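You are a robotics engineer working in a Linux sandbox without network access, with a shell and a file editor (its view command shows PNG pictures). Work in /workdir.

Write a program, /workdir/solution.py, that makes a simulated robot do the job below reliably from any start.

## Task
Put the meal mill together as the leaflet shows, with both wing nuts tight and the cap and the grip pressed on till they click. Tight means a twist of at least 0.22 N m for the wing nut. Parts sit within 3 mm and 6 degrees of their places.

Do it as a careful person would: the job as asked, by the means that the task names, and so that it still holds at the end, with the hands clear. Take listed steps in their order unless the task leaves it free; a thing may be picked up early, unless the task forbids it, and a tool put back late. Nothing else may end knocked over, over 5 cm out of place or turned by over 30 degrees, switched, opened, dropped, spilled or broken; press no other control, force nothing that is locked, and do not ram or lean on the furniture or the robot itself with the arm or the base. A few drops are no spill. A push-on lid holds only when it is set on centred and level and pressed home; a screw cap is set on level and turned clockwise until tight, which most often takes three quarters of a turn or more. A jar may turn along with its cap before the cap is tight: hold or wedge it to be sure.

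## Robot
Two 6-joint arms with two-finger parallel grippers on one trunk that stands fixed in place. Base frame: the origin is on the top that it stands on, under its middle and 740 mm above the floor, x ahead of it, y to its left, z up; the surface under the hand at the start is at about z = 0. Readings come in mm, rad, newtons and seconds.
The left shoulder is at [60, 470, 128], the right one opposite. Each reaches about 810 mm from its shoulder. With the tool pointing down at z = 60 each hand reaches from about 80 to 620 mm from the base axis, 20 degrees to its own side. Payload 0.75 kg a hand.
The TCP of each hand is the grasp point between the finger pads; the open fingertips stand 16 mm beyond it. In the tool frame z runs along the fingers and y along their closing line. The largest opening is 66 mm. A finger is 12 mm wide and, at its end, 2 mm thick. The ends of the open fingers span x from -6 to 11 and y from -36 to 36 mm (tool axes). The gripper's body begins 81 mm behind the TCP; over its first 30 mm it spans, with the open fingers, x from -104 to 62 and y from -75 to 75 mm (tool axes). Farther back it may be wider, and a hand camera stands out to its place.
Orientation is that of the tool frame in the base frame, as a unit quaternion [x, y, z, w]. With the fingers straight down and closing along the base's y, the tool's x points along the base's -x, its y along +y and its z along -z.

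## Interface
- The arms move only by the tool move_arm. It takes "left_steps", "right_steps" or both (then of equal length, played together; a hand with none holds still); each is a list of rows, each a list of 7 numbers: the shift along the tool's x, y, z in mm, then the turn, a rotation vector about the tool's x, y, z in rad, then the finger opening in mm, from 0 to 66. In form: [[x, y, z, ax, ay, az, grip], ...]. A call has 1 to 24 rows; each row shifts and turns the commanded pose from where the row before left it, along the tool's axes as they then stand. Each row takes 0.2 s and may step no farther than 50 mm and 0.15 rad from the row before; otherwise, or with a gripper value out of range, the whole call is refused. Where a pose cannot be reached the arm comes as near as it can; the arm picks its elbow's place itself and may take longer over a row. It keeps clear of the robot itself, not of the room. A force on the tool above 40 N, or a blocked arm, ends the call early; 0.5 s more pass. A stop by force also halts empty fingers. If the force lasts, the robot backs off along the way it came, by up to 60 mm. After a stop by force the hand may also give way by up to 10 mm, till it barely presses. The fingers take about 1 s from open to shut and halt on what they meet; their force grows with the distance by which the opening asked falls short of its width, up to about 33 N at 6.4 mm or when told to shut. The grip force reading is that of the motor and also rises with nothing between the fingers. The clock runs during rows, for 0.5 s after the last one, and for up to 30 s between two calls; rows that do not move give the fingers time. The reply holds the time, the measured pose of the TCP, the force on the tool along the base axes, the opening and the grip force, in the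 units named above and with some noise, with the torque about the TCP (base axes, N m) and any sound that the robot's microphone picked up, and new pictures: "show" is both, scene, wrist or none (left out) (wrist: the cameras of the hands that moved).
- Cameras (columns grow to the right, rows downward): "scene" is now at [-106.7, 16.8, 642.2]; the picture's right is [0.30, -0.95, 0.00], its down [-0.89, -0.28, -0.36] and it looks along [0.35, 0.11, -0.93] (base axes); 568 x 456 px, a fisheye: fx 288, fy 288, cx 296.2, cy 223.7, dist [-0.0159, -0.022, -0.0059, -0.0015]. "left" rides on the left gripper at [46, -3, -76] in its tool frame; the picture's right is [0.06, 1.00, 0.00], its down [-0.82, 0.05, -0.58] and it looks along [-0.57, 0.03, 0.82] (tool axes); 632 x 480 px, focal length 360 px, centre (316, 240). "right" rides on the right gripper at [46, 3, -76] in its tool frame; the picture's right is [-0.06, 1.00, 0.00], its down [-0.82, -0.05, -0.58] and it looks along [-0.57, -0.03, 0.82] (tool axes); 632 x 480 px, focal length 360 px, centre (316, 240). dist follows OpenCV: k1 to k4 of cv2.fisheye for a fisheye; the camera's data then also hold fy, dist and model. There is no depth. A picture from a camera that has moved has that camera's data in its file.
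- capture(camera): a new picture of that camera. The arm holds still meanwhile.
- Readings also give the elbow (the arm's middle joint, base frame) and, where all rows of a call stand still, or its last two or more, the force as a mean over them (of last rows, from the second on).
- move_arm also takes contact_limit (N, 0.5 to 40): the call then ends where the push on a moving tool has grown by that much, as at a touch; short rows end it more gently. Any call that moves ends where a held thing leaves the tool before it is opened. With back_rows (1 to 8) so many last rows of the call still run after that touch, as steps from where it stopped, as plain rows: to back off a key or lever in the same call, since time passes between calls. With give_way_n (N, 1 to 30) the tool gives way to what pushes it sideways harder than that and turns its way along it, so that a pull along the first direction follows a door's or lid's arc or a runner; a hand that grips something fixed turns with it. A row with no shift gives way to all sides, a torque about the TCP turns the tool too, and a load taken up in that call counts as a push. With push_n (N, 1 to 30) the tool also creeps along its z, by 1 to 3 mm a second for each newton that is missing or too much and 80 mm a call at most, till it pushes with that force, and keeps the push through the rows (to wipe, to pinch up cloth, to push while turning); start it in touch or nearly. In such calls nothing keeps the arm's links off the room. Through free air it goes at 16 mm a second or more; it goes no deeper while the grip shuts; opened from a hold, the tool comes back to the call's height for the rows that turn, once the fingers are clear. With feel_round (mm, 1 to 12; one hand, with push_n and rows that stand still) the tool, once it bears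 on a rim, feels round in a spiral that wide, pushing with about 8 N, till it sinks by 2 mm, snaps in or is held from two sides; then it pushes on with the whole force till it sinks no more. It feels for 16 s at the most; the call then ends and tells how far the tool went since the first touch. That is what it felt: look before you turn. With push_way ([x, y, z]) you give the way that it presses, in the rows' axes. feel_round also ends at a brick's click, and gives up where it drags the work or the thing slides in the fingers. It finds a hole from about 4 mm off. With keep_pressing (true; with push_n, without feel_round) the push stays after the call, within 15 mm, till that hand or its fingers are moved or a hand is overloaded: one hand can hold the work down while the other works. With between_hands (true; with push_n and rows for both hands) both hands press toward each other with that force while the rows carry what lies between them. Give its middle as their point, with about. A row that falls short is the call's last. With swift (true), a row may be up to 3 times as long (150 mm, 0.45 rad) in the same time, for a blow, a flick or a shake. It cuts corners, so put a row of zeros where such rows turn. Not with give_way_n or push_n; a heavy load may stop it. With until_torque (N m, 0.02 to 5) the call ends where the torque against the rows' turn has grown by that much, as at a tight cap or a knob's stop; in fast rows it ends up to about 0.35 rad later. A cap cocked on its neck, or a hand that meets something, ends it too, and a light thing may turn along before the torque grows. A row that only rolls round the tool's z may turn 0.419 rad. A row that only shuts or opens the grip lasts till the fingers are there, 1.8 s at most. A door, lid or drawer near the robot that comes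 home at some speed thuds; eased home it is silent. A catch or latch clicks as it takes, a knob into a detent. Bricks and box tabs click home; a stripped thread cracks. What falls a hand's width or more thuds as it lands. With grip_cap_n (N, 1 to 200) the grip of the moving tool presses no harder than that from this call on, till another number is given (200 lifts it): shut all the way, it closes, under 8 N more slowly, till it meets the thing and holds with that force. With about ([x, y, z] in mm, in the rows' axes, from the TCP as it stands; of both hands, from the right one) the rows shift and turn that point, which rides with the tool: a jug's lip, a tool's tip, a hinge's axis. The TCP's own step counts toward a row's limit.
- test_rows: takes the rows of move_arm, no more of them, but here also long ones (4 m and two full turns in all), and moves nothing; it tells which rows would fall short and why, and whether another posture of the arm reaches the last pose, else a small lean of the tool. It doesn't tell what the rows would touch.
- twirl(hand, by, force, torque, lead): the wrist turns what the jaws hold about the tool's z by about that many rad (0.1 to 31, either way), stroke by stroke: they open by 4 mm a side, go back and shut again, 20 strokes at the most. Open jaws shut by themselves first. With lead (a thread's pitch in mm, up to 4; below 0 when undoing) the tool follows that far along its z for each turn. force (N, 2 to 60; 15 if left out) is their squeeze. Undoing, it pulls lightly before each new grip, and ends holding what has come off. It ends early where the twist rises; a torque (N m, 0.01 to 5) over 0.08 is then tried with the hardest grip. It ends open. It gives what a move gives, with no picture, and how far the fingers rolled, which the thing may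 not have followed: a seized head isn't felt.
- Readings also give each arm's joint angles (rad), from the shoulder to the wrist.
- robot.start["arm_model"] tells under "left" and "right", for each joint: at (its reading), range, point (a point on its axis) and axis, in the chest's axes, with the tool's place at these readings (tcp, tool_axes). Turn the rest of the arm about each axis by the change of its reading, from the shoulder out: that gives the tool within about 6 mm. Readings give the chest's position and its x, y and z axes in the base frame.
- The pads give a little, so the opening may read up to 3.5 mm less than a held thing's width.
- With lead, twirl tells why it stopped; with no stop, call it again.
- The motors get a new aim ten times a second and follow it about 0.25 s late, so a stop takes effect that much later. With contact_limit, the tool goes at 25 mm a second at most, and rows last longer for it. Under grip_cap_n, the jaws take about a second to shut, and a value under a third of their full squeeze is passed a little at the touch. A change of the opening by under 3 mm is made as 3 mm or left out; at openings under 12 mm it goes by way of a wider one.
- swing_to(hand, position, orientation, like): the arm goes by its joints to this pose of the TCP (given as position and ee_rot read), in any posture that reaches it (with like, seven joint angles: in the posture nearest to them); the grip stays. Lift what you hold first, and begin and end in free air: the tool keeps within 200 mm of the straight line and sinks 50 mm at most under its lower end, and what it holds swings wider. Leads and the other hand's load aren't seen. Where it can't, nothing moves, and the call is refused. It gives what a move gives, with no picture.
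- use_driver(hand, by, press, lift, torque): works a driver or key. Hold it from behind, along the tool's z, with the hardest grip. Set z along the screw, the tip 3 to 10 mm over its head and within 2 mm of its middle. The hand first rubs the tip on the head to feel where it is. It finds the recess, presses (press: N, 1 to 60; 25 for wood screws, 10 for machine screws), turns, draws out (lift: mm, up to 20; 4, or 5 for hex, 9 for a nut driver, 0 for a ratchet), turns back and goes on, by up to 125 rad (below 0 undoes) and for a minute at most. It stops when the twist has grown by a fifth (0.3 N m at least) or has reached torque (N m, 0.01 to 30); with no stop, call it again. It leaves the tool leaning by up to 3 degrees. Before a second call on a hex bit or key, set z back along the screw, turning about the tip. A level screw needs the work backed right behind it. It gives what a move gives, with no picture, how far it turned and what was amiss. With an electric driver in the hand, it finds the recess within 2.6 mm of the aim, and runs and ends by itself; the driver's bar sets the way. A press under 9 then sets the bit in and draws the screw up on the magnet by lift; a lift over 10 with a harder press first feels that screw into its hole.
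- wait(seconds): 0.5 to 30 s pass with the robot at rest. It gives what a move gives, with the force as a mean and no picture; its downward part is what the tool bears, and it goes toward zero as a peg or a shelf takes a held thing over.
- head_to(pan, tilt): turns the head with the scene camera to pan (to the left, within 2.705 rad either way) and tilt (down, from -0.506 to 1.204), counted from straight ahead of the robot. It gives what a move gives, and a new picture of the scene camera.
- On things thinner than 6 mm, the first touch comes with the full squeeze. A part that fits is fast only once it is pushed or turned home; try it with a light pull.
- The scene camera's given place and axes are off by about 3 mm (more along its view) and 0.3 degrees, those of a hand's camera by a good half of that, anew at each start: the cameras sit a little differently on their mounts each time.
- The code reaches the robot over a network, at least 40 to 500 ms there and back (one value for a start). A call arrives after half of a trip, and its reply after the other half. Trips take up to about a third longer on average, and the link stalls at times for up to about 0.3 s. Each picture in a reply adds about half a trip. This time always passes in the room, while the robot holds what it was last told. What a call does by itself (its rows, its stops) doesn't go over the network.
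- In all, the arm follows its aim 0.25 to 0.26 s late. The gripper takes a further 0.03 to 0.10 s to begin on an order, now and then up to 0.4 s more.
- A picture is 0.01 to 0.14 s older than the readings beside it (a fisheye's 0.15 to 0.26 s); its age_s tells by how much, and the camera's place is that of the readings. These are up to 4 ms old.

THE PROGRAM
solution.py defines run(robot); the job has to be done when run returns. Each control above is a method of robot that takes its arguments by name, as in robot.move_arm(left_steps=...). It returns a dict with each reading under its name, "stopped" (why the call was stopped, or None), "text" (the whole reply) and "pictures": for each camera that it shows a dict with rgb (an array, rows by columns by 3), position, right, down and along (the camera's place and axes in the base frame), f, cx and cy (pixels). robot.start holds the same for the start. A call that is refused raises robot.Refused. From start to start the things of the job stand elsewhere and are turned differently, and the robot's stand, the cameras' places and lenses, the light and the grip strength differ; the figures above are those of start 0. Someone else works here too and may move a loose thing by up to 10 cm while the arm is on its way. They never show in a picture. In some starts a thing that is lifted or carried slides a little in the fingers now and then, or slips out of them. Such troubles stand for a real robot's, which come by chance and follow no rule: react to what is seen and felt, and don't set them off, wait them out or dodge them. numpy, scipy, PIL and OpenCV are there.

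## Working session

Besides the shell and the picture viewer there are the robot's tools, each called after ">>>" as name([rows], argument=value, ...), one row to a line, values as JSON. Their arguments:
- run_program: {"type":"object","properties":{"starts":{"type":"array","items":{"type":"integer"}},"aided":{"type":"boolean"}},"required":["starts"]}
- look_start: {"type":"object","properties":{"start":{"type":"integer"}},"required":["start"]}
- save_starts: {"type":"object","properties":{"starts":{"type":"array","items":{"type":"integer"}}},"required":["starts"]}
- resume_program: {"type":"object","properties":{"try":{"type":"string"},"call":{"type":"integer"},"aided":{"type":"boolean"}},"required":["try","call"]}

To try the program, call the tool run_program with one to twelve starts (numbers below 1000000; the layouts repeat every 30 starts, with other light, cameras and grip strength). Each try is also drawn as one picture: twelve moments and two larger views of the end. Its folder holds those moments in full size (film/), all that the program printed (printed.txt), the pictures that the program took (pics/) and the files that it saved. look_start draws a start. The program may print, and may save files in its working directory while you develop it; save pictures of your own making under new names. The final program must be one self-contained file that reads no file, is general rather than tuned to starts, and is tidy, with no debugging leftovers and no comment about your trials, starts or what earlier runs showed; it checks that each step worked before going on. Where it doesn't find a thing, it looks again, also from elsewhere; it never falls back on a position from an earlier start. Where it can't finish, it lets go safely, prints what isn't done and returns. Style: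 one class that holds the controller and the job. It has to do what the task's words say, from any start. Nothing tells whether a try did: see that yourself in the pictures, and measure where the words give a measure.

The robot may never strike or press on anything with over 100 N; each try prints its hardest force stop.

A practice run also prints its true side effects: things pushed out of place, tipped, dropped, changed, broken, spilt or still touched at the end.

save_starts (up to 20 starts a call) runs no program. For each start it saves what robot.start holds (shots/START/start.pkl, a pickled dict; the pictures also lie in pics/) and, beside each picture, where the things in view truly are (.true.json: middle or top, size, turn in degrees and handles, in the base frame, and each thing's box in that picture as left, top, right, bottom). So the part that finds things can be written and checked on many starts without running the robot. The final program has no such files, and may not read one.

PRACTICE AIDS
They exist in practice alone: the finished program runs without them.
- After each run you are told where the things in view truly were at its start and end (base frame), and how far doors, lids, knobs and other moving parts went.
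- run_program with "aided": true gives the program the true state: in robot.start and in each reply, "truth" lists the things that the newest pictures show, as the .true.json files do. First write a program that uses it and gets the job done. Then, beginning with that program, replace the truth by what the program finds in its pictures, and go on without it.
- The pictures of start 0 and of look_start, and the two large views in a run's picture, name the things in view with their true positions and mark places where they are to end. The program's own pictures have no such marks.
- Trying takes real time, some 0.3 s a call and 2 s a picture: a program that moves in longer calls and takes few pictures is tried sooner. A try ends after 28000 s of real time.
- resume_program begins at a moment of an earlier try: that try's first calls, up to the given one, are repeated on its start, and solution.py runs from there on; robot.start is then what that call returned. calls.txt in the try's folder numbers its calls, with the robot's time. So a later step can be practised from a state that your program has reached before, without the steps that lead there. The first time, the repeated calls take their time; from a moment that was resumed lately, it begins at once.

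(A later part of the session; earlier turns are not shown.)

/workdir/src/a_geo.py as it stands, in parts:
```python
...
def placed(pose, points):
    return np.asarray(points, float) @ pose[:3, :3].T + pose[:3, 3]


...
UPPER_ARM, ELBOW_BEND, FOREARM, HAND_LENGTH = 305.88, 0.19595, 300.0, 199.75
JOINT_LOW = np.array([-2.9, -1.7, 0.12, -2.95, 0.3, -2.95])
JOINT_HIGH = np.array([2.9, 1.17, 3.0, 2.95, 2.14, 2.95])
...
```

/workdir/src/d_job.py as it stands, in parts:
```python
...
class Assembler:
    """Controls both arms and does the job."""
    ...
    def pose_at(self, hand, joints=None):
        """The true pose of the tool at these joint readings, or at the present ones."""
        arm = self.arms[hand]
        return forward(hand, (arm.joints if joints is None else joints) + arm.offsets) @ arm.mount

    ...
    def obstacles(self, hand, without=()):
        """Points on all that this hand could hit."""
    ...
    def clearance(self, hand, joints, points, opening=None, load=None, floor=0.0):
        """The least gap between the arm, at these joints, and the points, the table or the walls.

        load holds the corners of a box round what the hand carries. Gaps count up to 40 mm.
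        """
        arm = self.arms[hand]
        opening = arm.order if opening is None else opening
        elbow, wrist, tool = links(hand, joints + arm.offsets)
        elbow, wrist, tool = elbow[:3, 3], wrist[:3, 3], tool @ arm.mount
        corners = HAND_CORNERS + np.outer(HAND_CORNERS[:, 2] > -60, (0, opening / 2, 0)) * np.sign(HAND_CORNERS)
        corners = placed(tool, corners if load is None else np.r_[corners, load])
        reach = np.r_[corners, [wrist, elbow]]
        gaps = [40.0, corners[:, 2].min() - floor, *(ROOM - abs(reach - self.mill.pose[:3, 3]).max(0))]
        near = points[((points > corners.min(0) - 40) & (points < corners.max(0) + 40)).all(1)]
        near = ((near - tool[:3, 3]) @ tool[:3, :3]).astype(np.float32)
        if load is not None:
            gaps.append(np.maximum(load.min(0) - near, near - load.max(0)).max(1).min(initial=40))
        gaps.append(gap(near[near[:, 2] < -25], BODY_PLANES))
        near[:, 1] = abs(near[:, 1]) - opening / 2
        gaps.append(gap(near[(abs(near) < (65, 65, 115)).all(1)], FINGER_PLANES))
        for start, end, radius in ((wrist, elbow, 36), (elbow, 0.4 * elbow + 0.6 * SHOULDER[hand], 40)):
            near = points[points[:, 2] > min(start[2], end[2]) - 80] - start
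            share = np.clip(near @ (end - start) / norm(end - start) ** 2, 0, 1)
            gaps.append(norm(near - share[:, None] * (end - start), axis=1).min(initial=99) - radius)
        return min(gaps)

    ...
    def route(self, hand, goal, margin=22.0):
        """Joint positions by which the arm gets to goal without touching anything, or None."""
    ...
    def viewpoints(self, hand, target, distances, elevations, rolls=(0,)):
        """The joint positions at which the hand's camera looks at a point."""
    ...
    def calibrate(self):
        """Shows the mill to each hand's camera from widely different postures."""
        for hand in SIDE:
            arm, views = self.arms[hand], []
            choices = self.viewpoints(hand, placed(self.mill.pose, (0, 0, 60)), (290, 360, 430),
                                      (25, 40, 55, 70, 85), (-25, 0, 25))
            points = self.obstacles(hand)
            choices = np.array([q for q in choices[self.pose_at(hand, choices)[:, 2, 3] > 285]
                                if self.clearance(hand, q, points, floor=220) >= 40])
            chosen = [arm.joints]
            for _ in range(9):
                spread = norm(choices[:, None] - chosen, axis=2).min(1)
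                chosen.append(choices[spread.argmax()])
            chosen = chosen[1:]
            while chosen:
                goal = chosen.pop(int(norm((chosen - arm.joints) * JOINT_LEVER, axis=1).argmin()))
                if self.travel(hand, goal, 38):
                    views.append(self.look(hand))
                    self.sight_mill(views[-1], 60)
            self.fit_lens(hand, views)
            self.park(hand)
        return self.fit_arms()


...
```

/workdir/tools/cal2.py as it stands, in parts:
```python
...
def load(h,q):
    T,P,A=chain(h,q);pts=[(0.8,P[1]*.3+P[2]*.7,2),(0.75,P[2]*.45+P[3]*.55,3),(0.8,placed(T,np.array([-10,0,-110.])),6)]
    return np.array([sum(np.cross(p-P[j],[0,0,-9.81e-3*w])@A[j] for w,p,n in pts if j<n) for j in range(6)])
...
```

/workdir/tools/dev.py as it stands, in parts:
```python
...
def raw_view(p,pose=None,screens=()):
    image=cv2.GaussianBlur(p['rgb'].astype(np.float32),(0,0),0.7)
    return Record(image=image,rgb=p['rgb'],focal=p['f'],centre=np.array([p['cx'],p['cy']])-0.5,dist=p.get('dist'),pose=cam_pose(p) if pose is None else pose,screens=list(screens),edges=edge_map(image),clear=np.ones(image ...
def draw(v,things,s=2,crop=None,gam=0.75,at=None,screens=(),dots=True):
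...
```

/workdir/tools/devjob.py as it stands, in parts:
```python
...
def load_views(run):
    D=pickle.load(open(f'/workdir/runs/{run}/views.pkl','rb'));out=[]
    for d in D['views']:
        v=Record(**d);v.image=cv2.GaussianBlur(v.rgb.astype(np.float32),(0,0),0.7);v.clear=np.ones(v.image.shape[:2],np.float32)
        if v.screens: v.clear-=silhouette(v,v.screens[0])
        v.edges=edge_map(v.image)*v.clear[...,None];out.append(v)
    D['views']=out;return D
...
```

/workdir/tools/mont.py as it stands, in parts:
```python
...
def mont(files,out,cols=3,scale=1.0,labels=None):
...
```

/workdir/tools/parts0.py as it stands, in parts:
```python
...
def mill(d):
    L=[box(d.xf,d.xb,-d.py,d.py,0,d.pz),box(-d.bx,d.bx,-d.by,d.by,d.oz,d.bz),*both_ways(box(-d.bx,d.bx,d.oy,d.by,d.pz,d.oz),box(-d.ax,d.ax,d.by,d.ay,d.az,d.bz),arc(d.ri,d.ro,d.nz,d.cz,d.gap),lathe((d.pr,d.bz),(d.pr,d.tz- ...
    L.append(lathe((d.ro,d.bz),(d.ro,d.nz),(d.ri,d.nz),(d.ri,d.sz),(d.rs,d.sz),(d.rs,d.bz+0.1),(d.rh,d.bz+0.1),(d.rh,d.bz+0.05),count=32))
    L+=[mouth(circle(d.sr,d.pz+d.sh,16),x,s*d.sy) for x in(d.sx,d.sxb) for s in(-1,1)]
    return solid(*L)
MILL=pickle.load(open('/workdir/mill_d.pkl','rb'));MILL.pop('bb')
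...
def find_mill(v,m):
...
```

>>> run_program(starts=[5,20], aided=true)

```text
start 5: the program crashed; ended at 9 s after 4 calls; force stops 0; side effects: none; picture: runs/011_start5/film.png
truly, at the start (base frame, mm): meal pan middle [377.0, -481.0, 17.0], turned -36.0 degrees; mill shaft middle [153.0, 145.0, 104.0], turned -91.0 degrees; cone burr middle [130.0, -198.0, 17.0], turned -18.0 degrees; ring burr middle [218.0, -415.0, 14.0], turned 64.0 degrees; feed worm middle [532.0, -208.0, 16.0], turned 155.0 degrees; hopper middle [396.0, 183.0, 33.0], turned -90.0 degrees; spacer middle [279.0, 413.0, 10.0], turned -15.0 degrees; spacer middle [184.0, 259.0, 10.0], turned 150.0 degrees; bridge middle [451.0, -249.0, 17.0], turned -101.0 degrees; bush middle [463.0, -107.0, 11.0], turned 133.0 degrees; setting ring middle [302.0, -245.0, 7.0], turned 63.0 degrees; crank middle [607.0, -118.0, 23.0], turned -120.0 degrees; wing nut middle [300.0, 369.0, 8.0], turned 5.0 degrees; wing nut middle [231.0, 31.0, 8.0], turned -139.0 degrees; crank grip middle [373.0, 383.0, 15.0], turned -156.0 degrees; shaft cap middle [150.0, -66.0, 10.0], turned 115.0 degrees
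truly, at the end (base frame, mm): meal pan middle [377.0, -481.0, 17.0], turned -36.0 degrees; mill shaft middle [153.0, 145.0, 104.0], turned -91.0 degrees; cone burr middle [130.0, -198.0, 17.0], turned -18.0 degrees; ring burr middle [218.0, -415.0, 14.0], turned 64.0 degrees; feed worm middle [532.0, -208.0, 16.0], turned 155.0 degrees; hopper middle [396.0, 183.0, 33.0], turned -90.0 degrees; spacer middle [279.0, 413.0, 10.0], turned -15.0 degrees; spacer middle [184.0, 259.0, 10.0], turned 150.0 degrees; bridge middle [451.0, -249.0, 17.0], turned -101.0 degrees; bush middle [463.0, -107.0, 11.0], turned 133.0 degrees; setting ring middle [302.0, -245.0, 7.0], turned 63.0 degrees; crank middle [607.0, -118.0, 23.0], turned -120.0 degrees; wing nut middle [300.0, 369.0, 8.0], turned 5.0 degrees; wing nut middle [231.0, 31.0, 8.0], turned -139.0 degrees; crank grip middle [373.0, 383.0, 15.0], turned -156.0 degrees; shaft cap middle [150.0, -66.0, 10.0], turned 115.0 degrees
Traceback (most recent call last):
  File "solution.py", line 18, in run
    a.tag='cal';r=a.calibrate();print(len(r),np.sqrt((r**2).mean(0)),time.time()-t0)
                  ~~~~~~~~~~~^^
  File "/workdir/src/d_job.py", line 304, in calibrate
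    spread = norm(choices[:, None] - chosen, axis=2).min(1)
             ~~~~^^^^^^^^^^^^^^^^^^^^^^^^^^^^^^^^^^^
numpy.exceptions.AxisError: axis 2 is out of bounds for array of dimension 2

start 20: the program crashed; ended at 38 s after 23 calls; force stops 0; side effects: none; picture: runs/011_start20/film.png
truly, at the start (base frame, mm): meal pan middle [548.0, 30.0, 17.0], turned 70.0 degrees; mill shaft middle [157.0, 138.0, 104.0], turned -85.0 degrees; cone burr middle [224.0, -207.0, 17.0], turned -129.0 degrees; ring burr middle [290.0, -325.0, 14.0], turned -23.0 degrees; feed worm middle [385.0, -140.0, 16.0], turned -1.0 degrees; hopper middle [410.0, 236.0, 33.0], turned -94.0 degrees; spacer middle [452.0, 415.0, 10.0], turned -67.0 degrees; spacer middle [164.0, 231.0, 10.0], turned 122.0 degrees; bridge middle [480.0, -123.0, 17.0], turned -113.0 degrees; bush middle [198.0, -63.0, 11.0], turned 29.0 degrees; setting ring middle [212.0, -407.0, 7.0], turned -176.0 degrees; crank middle [252.0, -124.0, 23.0], turned -166.0 degrees; wing nut middle [308.0, 341.0, 10.0], turned -67.0 degrees; wing nut middle [184.0, 405.0, 8.0], turned 102.0 degrees; crank grip middle [327.0, 484.0, 15.0], turned 70.0 degrees; shaft cap middle [358.0, -243.0, 10.0], turned -64.0 degrees
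truly, at the end (base frame, mm): meal pan middle [548.0, 30.0, 17.0], turned 70.0 degrees; mill shaft middle [157.0, 138.0, 104.0], turned -85.0 degrees; cone burr middle [224.0, -207.0, 17.0], turned -129.0 degrees; ring burr middle [290.0, -325.0, 14.0], turned -23.0 degrees; feed worm middle [385.0, -140.0, 16.0], turned -1.0 degrees; hopper middle [410.0, 236.0, 33.0], turned -94.0 degrees; spacer middle [452.0, 415.0, 10.0], turned -67.0 degrees; spacer middle [164.0, 231.0, 10.0], turned 122.0 degrees; bridge middle [480.0, -123.0, 17.0], turned -113.0 degrees; bush middle [198.0, -63.0, 11.0], turned 29.0 degrees; setting ring middle [212.0, -407.0, 7.0], turned -176.0 degrees; crank middle [252.0, -124.0, 23.0], turned -166.0 degrees; wing nut middle [308.0, 341.0, 10.0], turned -67.0 degrees; wing nut middle [184.0, 405.0, 8.0], turned 102.0 degrees; crank grip middle [327.0, 484.0, 15.0], turned 70.0 degrees; shaft cap middle [358.0, -243.0, 10.0], turned -64.0 degrees
Traceback (most recent call last):
  File "solution.py", line 18, in run
    a.tag='cal';r=a.calibrate();print(len(r),np.sqrt((r**2).mean(0)),time.time()-t0)
                  ~~~~~~~~~~~^^
  File "/workdir/src/d_job.py", line 304, in calibrate
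    spread = norm(choices[:, None] - chosen, axis=2).min(1)
             ~~~~^^^^^^^^^^^^^^^^^^^^^^^^^^^^^^^^^^^
numpy.exceptions.AxisError: axis 2 is out of bounds for array of dimension 2
```

```bash
cd /workdir && sed -i 's/(elbow, 0.4 \* elbow + 0.6 \* SHOULDER\[hand\], 40)/(elbow, 0.6 * elbow + 0.4 * SHOULDER[hand], 40)/; s/floor=220) >= 40\]/floor=220) >= 36]/; s/if self.travel(hand, goal, 38):/if self.travel(hand, goal, 35):/' src/d_job.py && cat > tools/t1.py <<'E'
from devjob import *
class R: pass
for s in (5,8,22):
    r=R();r.start=pickle.load(open(f'shots/{s}/start.pkl','rb'));a=Assembler(r)
    a.mill=find_mill(raw_view(r.start['pictures']['scene']),mill(Record(**MILL)));a.things=[a.mill]
    for h in SIDE: a.arms[h].joints=a.arms[h].rest
    for hand in SIDE:
        t0=time.time();c=a.viewpoints(hand, placed(a.mill.pose, (0, 0, 60)), (290, 360, 430),(25, 40, 55, 70, 85), (-25, 0, 25));n=len(c)
        c=c[a.pose_at(hand, c)[:, 2, 3] > 285];pts=a.obstacles(hand);g=np.array([a.clearance(hand,q,pts,floor=220) for q in c]);print(s,hand,n,len(c),(g>=36).sum(),len(pts),time.time()-t0,a.arms[hand].rest,a.clearance(hand,a.arms[hand].rest,pts))
        t0=time.time();print(len(a.route(hand,c[g>=36][0],35)),time.time()-t0)
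E
python tools/t1.py
```

```text
5 left 257 22 22 11185 0.01986098289489746 [ 0.1  -0.49  1.69  0.    1.94 -0.2 ] 40.0
2 0.05196332931518555
5 right 338 44 44 11185 0.036072731018066406 [ 0.1  -0.49  1.69  0.    1.94 -0.2 ] 40.0
2 0.04577183723449707
8 left 125 0 0 11185 0.002366781234741211 [ 0.1  -0.49  1.69  0.    1.94 -0.2 ] 40.0Traceback (most recent call last):
  File "/workdir/tools/t1.py", line 10, in <module>
    t0=time.time();print(len(a.route(hand,c[g>=36][0],35)),time.time()-t0)
                                          ~~~~~~~~^^^
IndexError: index 0 is out of bounds for axis 0 with size 0
```

```bash
cd /workdir && python - <<'E'
import re
s=open('src/d_job.py').read()
s=s.replace('''            choices = self.viewpoints(hand, placed(self.mill.pose, (0, 0, 60)), (290, 360, 430),
                                      (25, 40, 55, 70, 85), (-25, 0, 25))
            points = self.obstacles(hand)
            choices = np.array([q for q in choices[self.pose_at(hand, choices)[:, 2, 3] > 285]
                                if self.clearance(hand, q, points, floor=220) >= 36])
''','''            points, choices = self.obstacles(hand), []
            for distance in range(280, 700, 50):
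                if len(choices) < 120 or distance < 450:
                    choices += [q for q in self.viewpoints(hand, placed(self.mill.pose, (0, 0, 70)), [distance],
                                                           range(15, 90, 8), (-30, 0, 30))
                                if self.clearance(hand, q, points, floor=225) >= 36]
            choices = np.array(choices)
''')
open('src/d_job.py','w').write(s)
E
cat > tools/t1.py <<'E'
from devjob import *
class R: pass
for s in (5,8,22):
    r=R();r.start=pickle.load(open(f'shots/{s}/start.pkl','rb'));a=Assembler(r)
    a.mill=find_mill(raw_view(r.start['pictures']['scene']),mill(Record(**MILL)));a.things=[a.mill]
    for h in SIDE: a.arms[h].joints=a.arms[h].rest
    for hand in SIDE:
        pts=a.obstacles(hand);print(s,hand,[sum(a.clearance(hand,q,pts,floor=225)>=36 for q in a.viewpoints(hand, placed(a.mill.pose, (0, 0, 70)), [d],range(15, 90, 8), (-30, 0, 30))) for d in range(280,700,50)])
E
python tools/t1.py
```

```text
5 left [np.int64(0), np.int64(18), np.int64(35), np.int64(44), np.int64(33), np.int64(47), np.int64(31), np.int64(32), np.int64(17)]
5 right [np.int64(0), np.int64(69), np.int64(83), np.int64(70), np.int64(38), np.int64(50), np.int64(31), np.int64(20), np.int64(8)]
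8 left [np.int64(0), np.int64(0), np.int64(14), np.int64(26), np.int64(24), np.int64(31), np.int64(23), np.int64(29), np.int64(27)]
8 right [np.int64(0), np.int64(158), np.int64(169), np.int64(124), np.int64(57), np.int64(43), np.int64(12), np.int64(7), np.int64(2)]
22 left [np.int64(0), np.int64(177), np.int64(208), np.int64(142), np.int64(63), np.int64(38), np.int64(11), np.int64(6), np.int64(2)]
22 right [np.int64(0), np.int64(0), np.int64(8), np.int64(21), np.int64(16), np.int64(22), np.int64(20), np.int64(21), np.int64(22)]
```

>>> run_program(starts=[5,20], aided=true)

```text
start 5: the program crashed; ended at 46 s after 19 calls; force stops 0; side effects: none; picture: runs/012_start5/film.png
truly, at the start (base frame, mm): meal pan middle [377.0, -481.0, 17.0], turned -36.0 degrees; mill shaft middle [153.0, 145.0, 104.0], turned -91.0 degrees; cone burr middle [130.0, -198.0, 17.0], turned -18.0 degrees; ring burr middle [218.0, -415.0, 14.0], turned 64.0 degrees; feed worm middle [532.0, -208.0, 16.0], turned 155.0 degrees; hopper middle [396.0, 183.0, 33.0], turned -90.0 degrees; spacer middle [279.0, 413.0, 10.0], turned -15.0 degrees; spacer middle [184.0, 259.0, 10.0], turned 150.0 degrees; bridge middle [451.0, -249.0, 17.0], turned -101.0 degrees; bush middle [463.0, -107.0, 11.0], turned 133.0 degrees; setting ring middle [302.0, -245.0, 7.0], turned 63.0 degrees; crank middle [607.0, -118.0, 23.0], turned -120.0 degrees; wing nut middle [300.0, 369.0, 8.0], turned 5.0 degrees; wing nut middle [231.0, 31.0, 8.0], turned -139.0 degrees; crank grip middle [373.0, 383.0, 15.0], turned -156.0 degrees; shaft cap middle [150.0, -66.0, 10.0], turned 115.0 degrees
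truly, at the end (base frame, mm): meal pan middle [377.0, -481.0, 17.0], turned -36.0 degrees; mill shaft middle [153.0, 145.0, 104.0], turned -91.0 degrees; cone burr middle [130.0, -198.0, 17.0], turned -18.0 degrees; ring burr middle [218.0, -415.0, 14.0], turned 64.0 degrees; feed worm middle [532.0, -208.0, 16.0], turned 155.0 degrees; hopper middle [396.0, 183.0, 33.0], turned -90.0 degrees; spacer middle [279.0, 413.0, 10.0], turned -15.0 degrees; spacer middle [184.0, 259.0, 10.0], turned 150.0 degrees; bridge middle [451.0, -249.0, 17.0], turned -101.0 degrees; bush middle [463.0, -107.0, 11.0], turned 133.0 degrees; setting ring middle [302.0, -245.0, 7.0], turned 63.0 degrees; crank middle [607.0, -118.0, 23.0], turned -120.0 degrees; wing nut middle [300.0, 369.0, 8.0], turned 5.0 degrees; wing nut middle [231.0, 31.0, 8.0], turned -139.0 degrees; crank grip middle [373.0, 383.0, 15.0], turned -156.0 degrees; shaft cap middle [150.0, -66.0, 10.0], turned 115.0 degrees
Traceback (most recent call last):
  File "solution.py", line 18, in run
    a.tag='cal';r=a.calibrate();print(len(r),np.sqrt((r**2).mean(0)),time.time()-t0)
                  ~~~~~~~~~~~^^
  File "/workdir/src/d_job.py", line 297, in calibrate
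    points, choices = self.obstacles(hand), []
                      ~~~~~~~~~~~~~~^^^^^^
  File "/workdir/src/d_job.py", line 125, in obstacles
    clouds += [MAST, placed(tool, HAND_CLOUD), rod_cloud(elbow, wrist, 36),
                                               ~~~~~~~~~^^^^^^^^^^^^^^^^^^
  File "/workdir/src/b_models.py", line 45, in rod_cloud
    return (np.linspace(start, end, int(norm(np.subtract(end, start)) / 14) + 2)[:, None] + ring).reshape(-1, 3)
                                    ~~~^^^^^^^^^^^^^^^^^^^^^^^^^^^^^^^^^^^^
ValueError: cannot convert float NaN to integer

start 20: the program ran to its end; ended at 414 s after 169 calls; force stops 0; side effects: none; picture: runs/012_start20/film.png
truly, at the start (base frame, mm): meal pan middle [548.0, 30.0, 17.0], turned 70.0 degrees; mill shaft middle [157.0, 138.0, 104.0], turned -85.0 degrees; cone burr middle [224.0, -207.0, 17.0], turned -129.0 degrees; ring burr middle [290.0, -325.0, 14.0], turned -23.0 degrees; feed worm middle [385.0, -140.0, 16.0], turned -1.0 degrees; hopper middle [410.0, 236.0, 33.0], turned -94.0 degrees; spacer middle [452.0, 415.0, 10.0], turned -67.0 degrees; spacer middle [164.0, 231.0, 10.0], turned 122.0 degrees; bridge middle [480.0, -123.0, 17.0], turned -113.0 degrees; bush middle [198.0, -63.0, 11.0], turned 29.0 degrees; setting ring middle [212.0, -407.0, 7.0], turned -176.0 degrees; crank middle [252.0, -124.0, 23.0], turned -166.0 degrees; wing nut middle [308.0, 341.0, 10.0], turned -67.0 degrees; wing nut middle [184.0, 405.0, 8.0], turned 102.0 degrees; crank grip middle [327.0, 484.0, 15.0], turned 70.0 degrees; shaft cap middle [358.0, -243.0, 10.0], turned -64.0 degrees
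truly, at the end (base frame, mm): meal pan middle [587.0, -5.0, 17.0], turned 70.0 degrees; mill shaft middle [157.0, 138.0, 104.0], turned -85.0 degrees; cone burr middle [224.0, -207.0, 17.0], turned -129.0 degrees; ring burr middle [290.0, -325.0, 14.0], turned -23.0 degrees; feed worm middle [385.0, -140.0, 16.0], turned -1.0 degrees; hopper middle [410.0, 236.0, 33.0], turned -94.0 degrees; spacer middle [452.0, 415.0, 10.0], turned -67.0 degrees; spacer middle [164.0, 231.0, 10.0], turned 122.0 degrees; bridge middle [480.0, -123.0, 17.0], turned -113.0 degrees; bush middle [198.0, -63.0, 11.0], turned 29.0 degrees; setting ring middle [212.0, -407.0, 7.0], turned -176.0 degrees; crank middle [252.0, -124.0, 23.0], turned -166.0 degrees; wing nut middle [308.0, 341.0, 10.0], turned -67.0 degrees; wing nut middle [184.0, 405.0, 8.0], turned 102.0 degrees; crank grip middle [327.0, 484.0, 15.0], turned 70.0 degrees; shaft cap middle [358.0, -243.0, 10.0], turned -64.0 degrees
  9.28   8.29] None
wing nut left err [2.55 0.02 0.17] lag [  8.86  49.7  -29.66 -11.72  46.79  16.58] None
wing nut left err [-4.05  4.03 -1.24] lag [ 1.95 12.56 -7.89 -4.71  9.26  1.61] None
crank grip left err [-3.35  2.6  -4.79] lag [ 1.95 -3.65 -1.33 -5.63 -5.07  7.7 ] None
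crank grip left err [-3.02 -0.29 -1.2 ] lag [-1.17 -7.36 -1.14 -4.48 -5.65  2.26] None
crank grip left err [-0.1  -0.58  2.16] lag [-9.64  1.38 -3.22 -0.82 -0.42 -4.82] None
cone burr right err [-0.85  4.46 -1.29] lag [ 9.67  4.47 -1.33 -3.68 -0.25  8.69] None
cone burr right err [-1.35  3.7   0.16] lag [ 1.66  7.35 -4.25 -2.34  2.36  3.8 ] None
cone burr right err [-1.64  4.1  -1.42] lag [-0.14  4.01 -3.73 -5.83  0.19 -0.34] None
ring burr right err [-1.52  3.61  0.97] lag [ -0.03   6.33  -2.15 -12.06  -0.71   6.24] None
ring burr right err [ 1.09  3.36 -1.15] lag [  0.55  -1.58   1.97 -16.07  -6.96  12.69] None
ring burr right err [0.23 1.   1.06] lag [ -1.19   7.71  -2.45 -23.51  -2.86  12.12] None
feed worm right err [ 1.34  3.25 -1.17] lag [  1.03   2.76   0.32 -13.05  -1.72   8.44] None
feed worm right err [ 0.29  1.31 -1.08] lag [  1.28   0.8   -0.3  -14.22  -3.44   9.37] None
feed worm right err [ 1.01 -1.05  0.33] lag [  6.4    3.45  -2.57 -23.76  -2.28  26.32] None
bridge right err [-2.33  0.65 -6.35] lag [  2.46  -6.13   3.19 -12.17  -7.68  12.26] None
bridge right err [ 1.59 -1.9  -1.79] lag [ 4.77 -8.07  1.4  -8.36 -5.85  5.56] None
bridge right err [3.69 0.41 1.55] lag [  9.29  -6.97   3.98 -14.45  -5.28  14.7 ] None
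bush right err [-0.37  1.81  1.3 ] lag [  2.97   1.41  -8.09 -14.45  -0.25   4.19] None
bush right err [1.56 5.33 1.63] lag [ 1.5  -1.49  1.8  -0.67 -1.38  1.08] None
bush right err [ 1.84 -1.05 -0.14] lag [ 2.16 -0.68 -2.29 11.7  -2.05 -7.26] None
setting ring right err [-0.34  4.61  1.88] lag [ 2.33  1.12 -0.99 -9.34 -1.82 14.28] None
setting ring right err [-0.54  3.33 -0.91] lag [  7.5   -3.95   1.44 -14.78   2.    18.11] None
crank right err [-3.02 -0.7  -0.12] lag [ 5.61 -0.58 -0.41 -5.21 -3.09  9.6 ] None
crank right err [-0.26  0.36 -0.33] lag [ 5.71 -0.72 -1.75  0.23 -0.1   4.27] None
crank right err [ 0.54 -0.07  0.91] lag [  3.6    2.57  -5.58  14.76   1.86 -10.16] None
shaft cap right err [-3.02  5.62  0.91] lag [ 0.64 -1.38 -1.39 -2.67 -2.2   5.85] None
shaft cap right err [ 1.16 -0.02  0.63] lag [ 4.78 -2.18  1.95 -5.65 -2.85  7.35] None
shaft cap right err [ 0.35  4.02 -1.75] lag [ 1.57 -7.67  4.82 -9.73 -6.59  8.2 ] None
323.7946813106537
```

```bash
cd /workdir && head -30 runs/012_start20/printed.txt; tail -8 runs/012_start5/calls.txt | cut -c1-400
```

```text
18 [0.3  0.38 0.41 0.37 0.41 0.4 ] 96.39106774330139
left [ 20.04   5.7   -6.87 -59.79   2.69  -9.31] [ 3.01  0.89 -4.08  1.08 -1.36  9.31] [ 47.2   -1.95 -74.84  -0.49  -0.46   1.46]
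right [  1.17   0.     2.88   7.83 -14.99   8.11] [ 3.82  2.15 -4.1  -0.64 -1.52  8.11] [ 46.38   3.19 -73.61  -0.47  -0.5    1.58]
meal pan left err [ -9.61 -10.67  -4.54] lag [ 5.15 -1.58 -2.64 -5.98  0.94 -0.91] None
mill shaft left err [-2.42 -0.53  1.61] lag [-4.78 -1.23 -3.76  3.05  0.28 -4.79] None
mill shaft left err [ 0.38  1.11 -0.12] lag [-6.1  -4.26 -1.1   5.11  0.88 -5.96] None
mill shaft left err [-0.76  0.5   0.53] lag [-10.92  -8.72  -4.97  35.35 -10.64 -45.49] None
mill shaft left err [-1.72 -1.9   5.39] lag [-1.8  -1.71 -7.02  4.45 -2.1  -4.65] None
mill shaft left err [-0.9   2.13  1.29] lag [-3.93  1.39 -6.88  7.28  5.53 -1.73] None
hopper left err [-2.61  3.52 -1.88] lag [ 1.17  1.86 -7.42 -9.35  3.84  6.24] None
hopper left err [-3.17 -0.2  -0.41] lag [  4.71   0.49  -9.44 -19.72   3.24  15.67] None
hopper left err [ 1.57 -2.41  3.37] lag [ 1.21  4.12 -8.38 -6.98  8.27  0.88] None
hopper left err [-2.26 -1.17  0.95] lag [  2.     6.22  -8.08 -20.13   6.66  13.19] None
spacer left err [-1.89 -1.14 -4.72] lag [  3.3   -3.48 -11.11 -34.22  10.24  20.72] None
spacer left err [ 2.14  3.37 -0.3 ] lag [  1.6   -2.07  -6.33 -13.25   6.93  10.92] None
spacer left err [ 0.79 -0.53  0.86] lag [-3.35  0.88 -5.7   2.31  7.77 10.92] None
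wing nut left err [-2.26 -0.67 -0.86] lag [  1.    -1.86  -8.69 -13.42   3.84  15.71] None
wing nut left err [-0.93 -0.66  1.34] lag [  1.25   3.07 -10.5  -16.67   9.28   8.29] None
wing nut left err [2.55 0.02 0.17] lag [  8.86  49.7  -29.66 -11.72  46.79  16.58] None
wing nut left err [-4.05  4.03 -1.24] lag [ 1.95 12.56 -7.89 -4.71  9.26  1.61] None
crank grip left err [-3.35  2.6  -4.79] lag [ 1.95 -3.65 -1.33 -5.63 -5.07  7.7 ] None
crank grip left err [-3.02 -0.29 -1.2 ] lag [-1.17 -7.36 -1.14 -4.48 -5.65  2.26] None
crank grip left err [-0.1  -0.58  2.16] lag [-9.64  1.38 -3.22 -0.82 -0.42 -4.82] None
cone burr right err [-0.85  4.46 -1.29] lag [ 9.67  4.47 -1.33 -3.68 -0.25  8.69] None
cone burr right err [-1.35  3.7   0.16] lag [ 1.66  7.35 -4.25 -2.34  2.36  3.8 ] None
cone burr right err [-1.64  4.1  -1.42] lag [-0.14  4.01 -3.73 -5.83  0.19 -0.34] None
ring burr right err [-1.52  3.61  0.97] lag [ -0.03   6.33  -2.15 -12.06  -0.71   6.24] None
ring burr right err [ 1.09  3.36 -1.15] lag [  0.55  -1.58   1.97 -16.07  -6.96  12.69] None
ring burr right err [0.23 1.   1.06] lag [ -1.19   7.71  -2.45 -23.51  -2.86  12.12] None
feed worm right err [ 1.34  3.25 -1.17] lag [  1.03   2.76   0.32 -13.05  -1.72   8.44] None
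12 26.9 s capture
13 32.0 s move_arm
14 32.1 s capture
15 37.8 s move_arm
16 42.0 s move_arm
17 42.1 s capture
18 46.2 s move_arm
19 46.3 s capture
```

View /workdir/runs/012_start5/film.png

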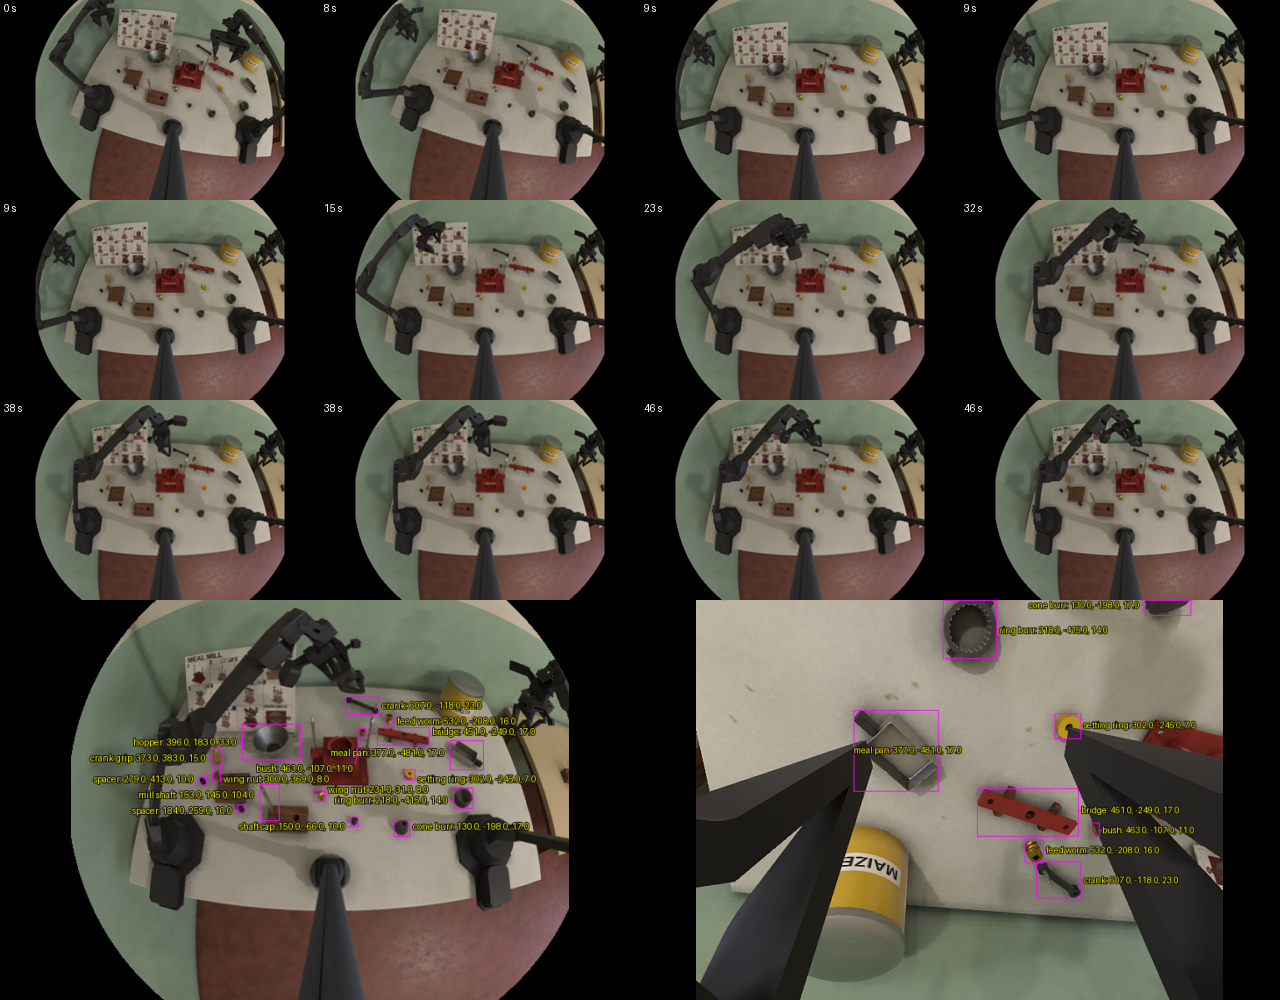

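```bash
cd /workdir && sed -i 's/JOINT_LOW = np.array(\[-2.9, -1.7, 0.12,/JOINT_LOW = np.array([-2.9, -1.7, 0.46,/' src/a_geo.py && cat > tools/v1.py <<'E'
from devjob import *
D=load_views('012_start20');V=[v for v in D['views'] if v.tag in sys.argv[3:]]
s=float(sys.argv[1]);n=int(sys.argv[2])
mont([draw(v,[],s,(480,480) if s>1.5 else None) for v in V],'view/a.png',n,1,[f'{v.n} {v.tag}' for v in V])
E
python tools/v1.py 1 3 'mill shaft' hopper; cp view/a.png view/b.png; python tools/v1.py 3 3 bush 'setting ring' 'wing nut'
```

```text
(no output)
```

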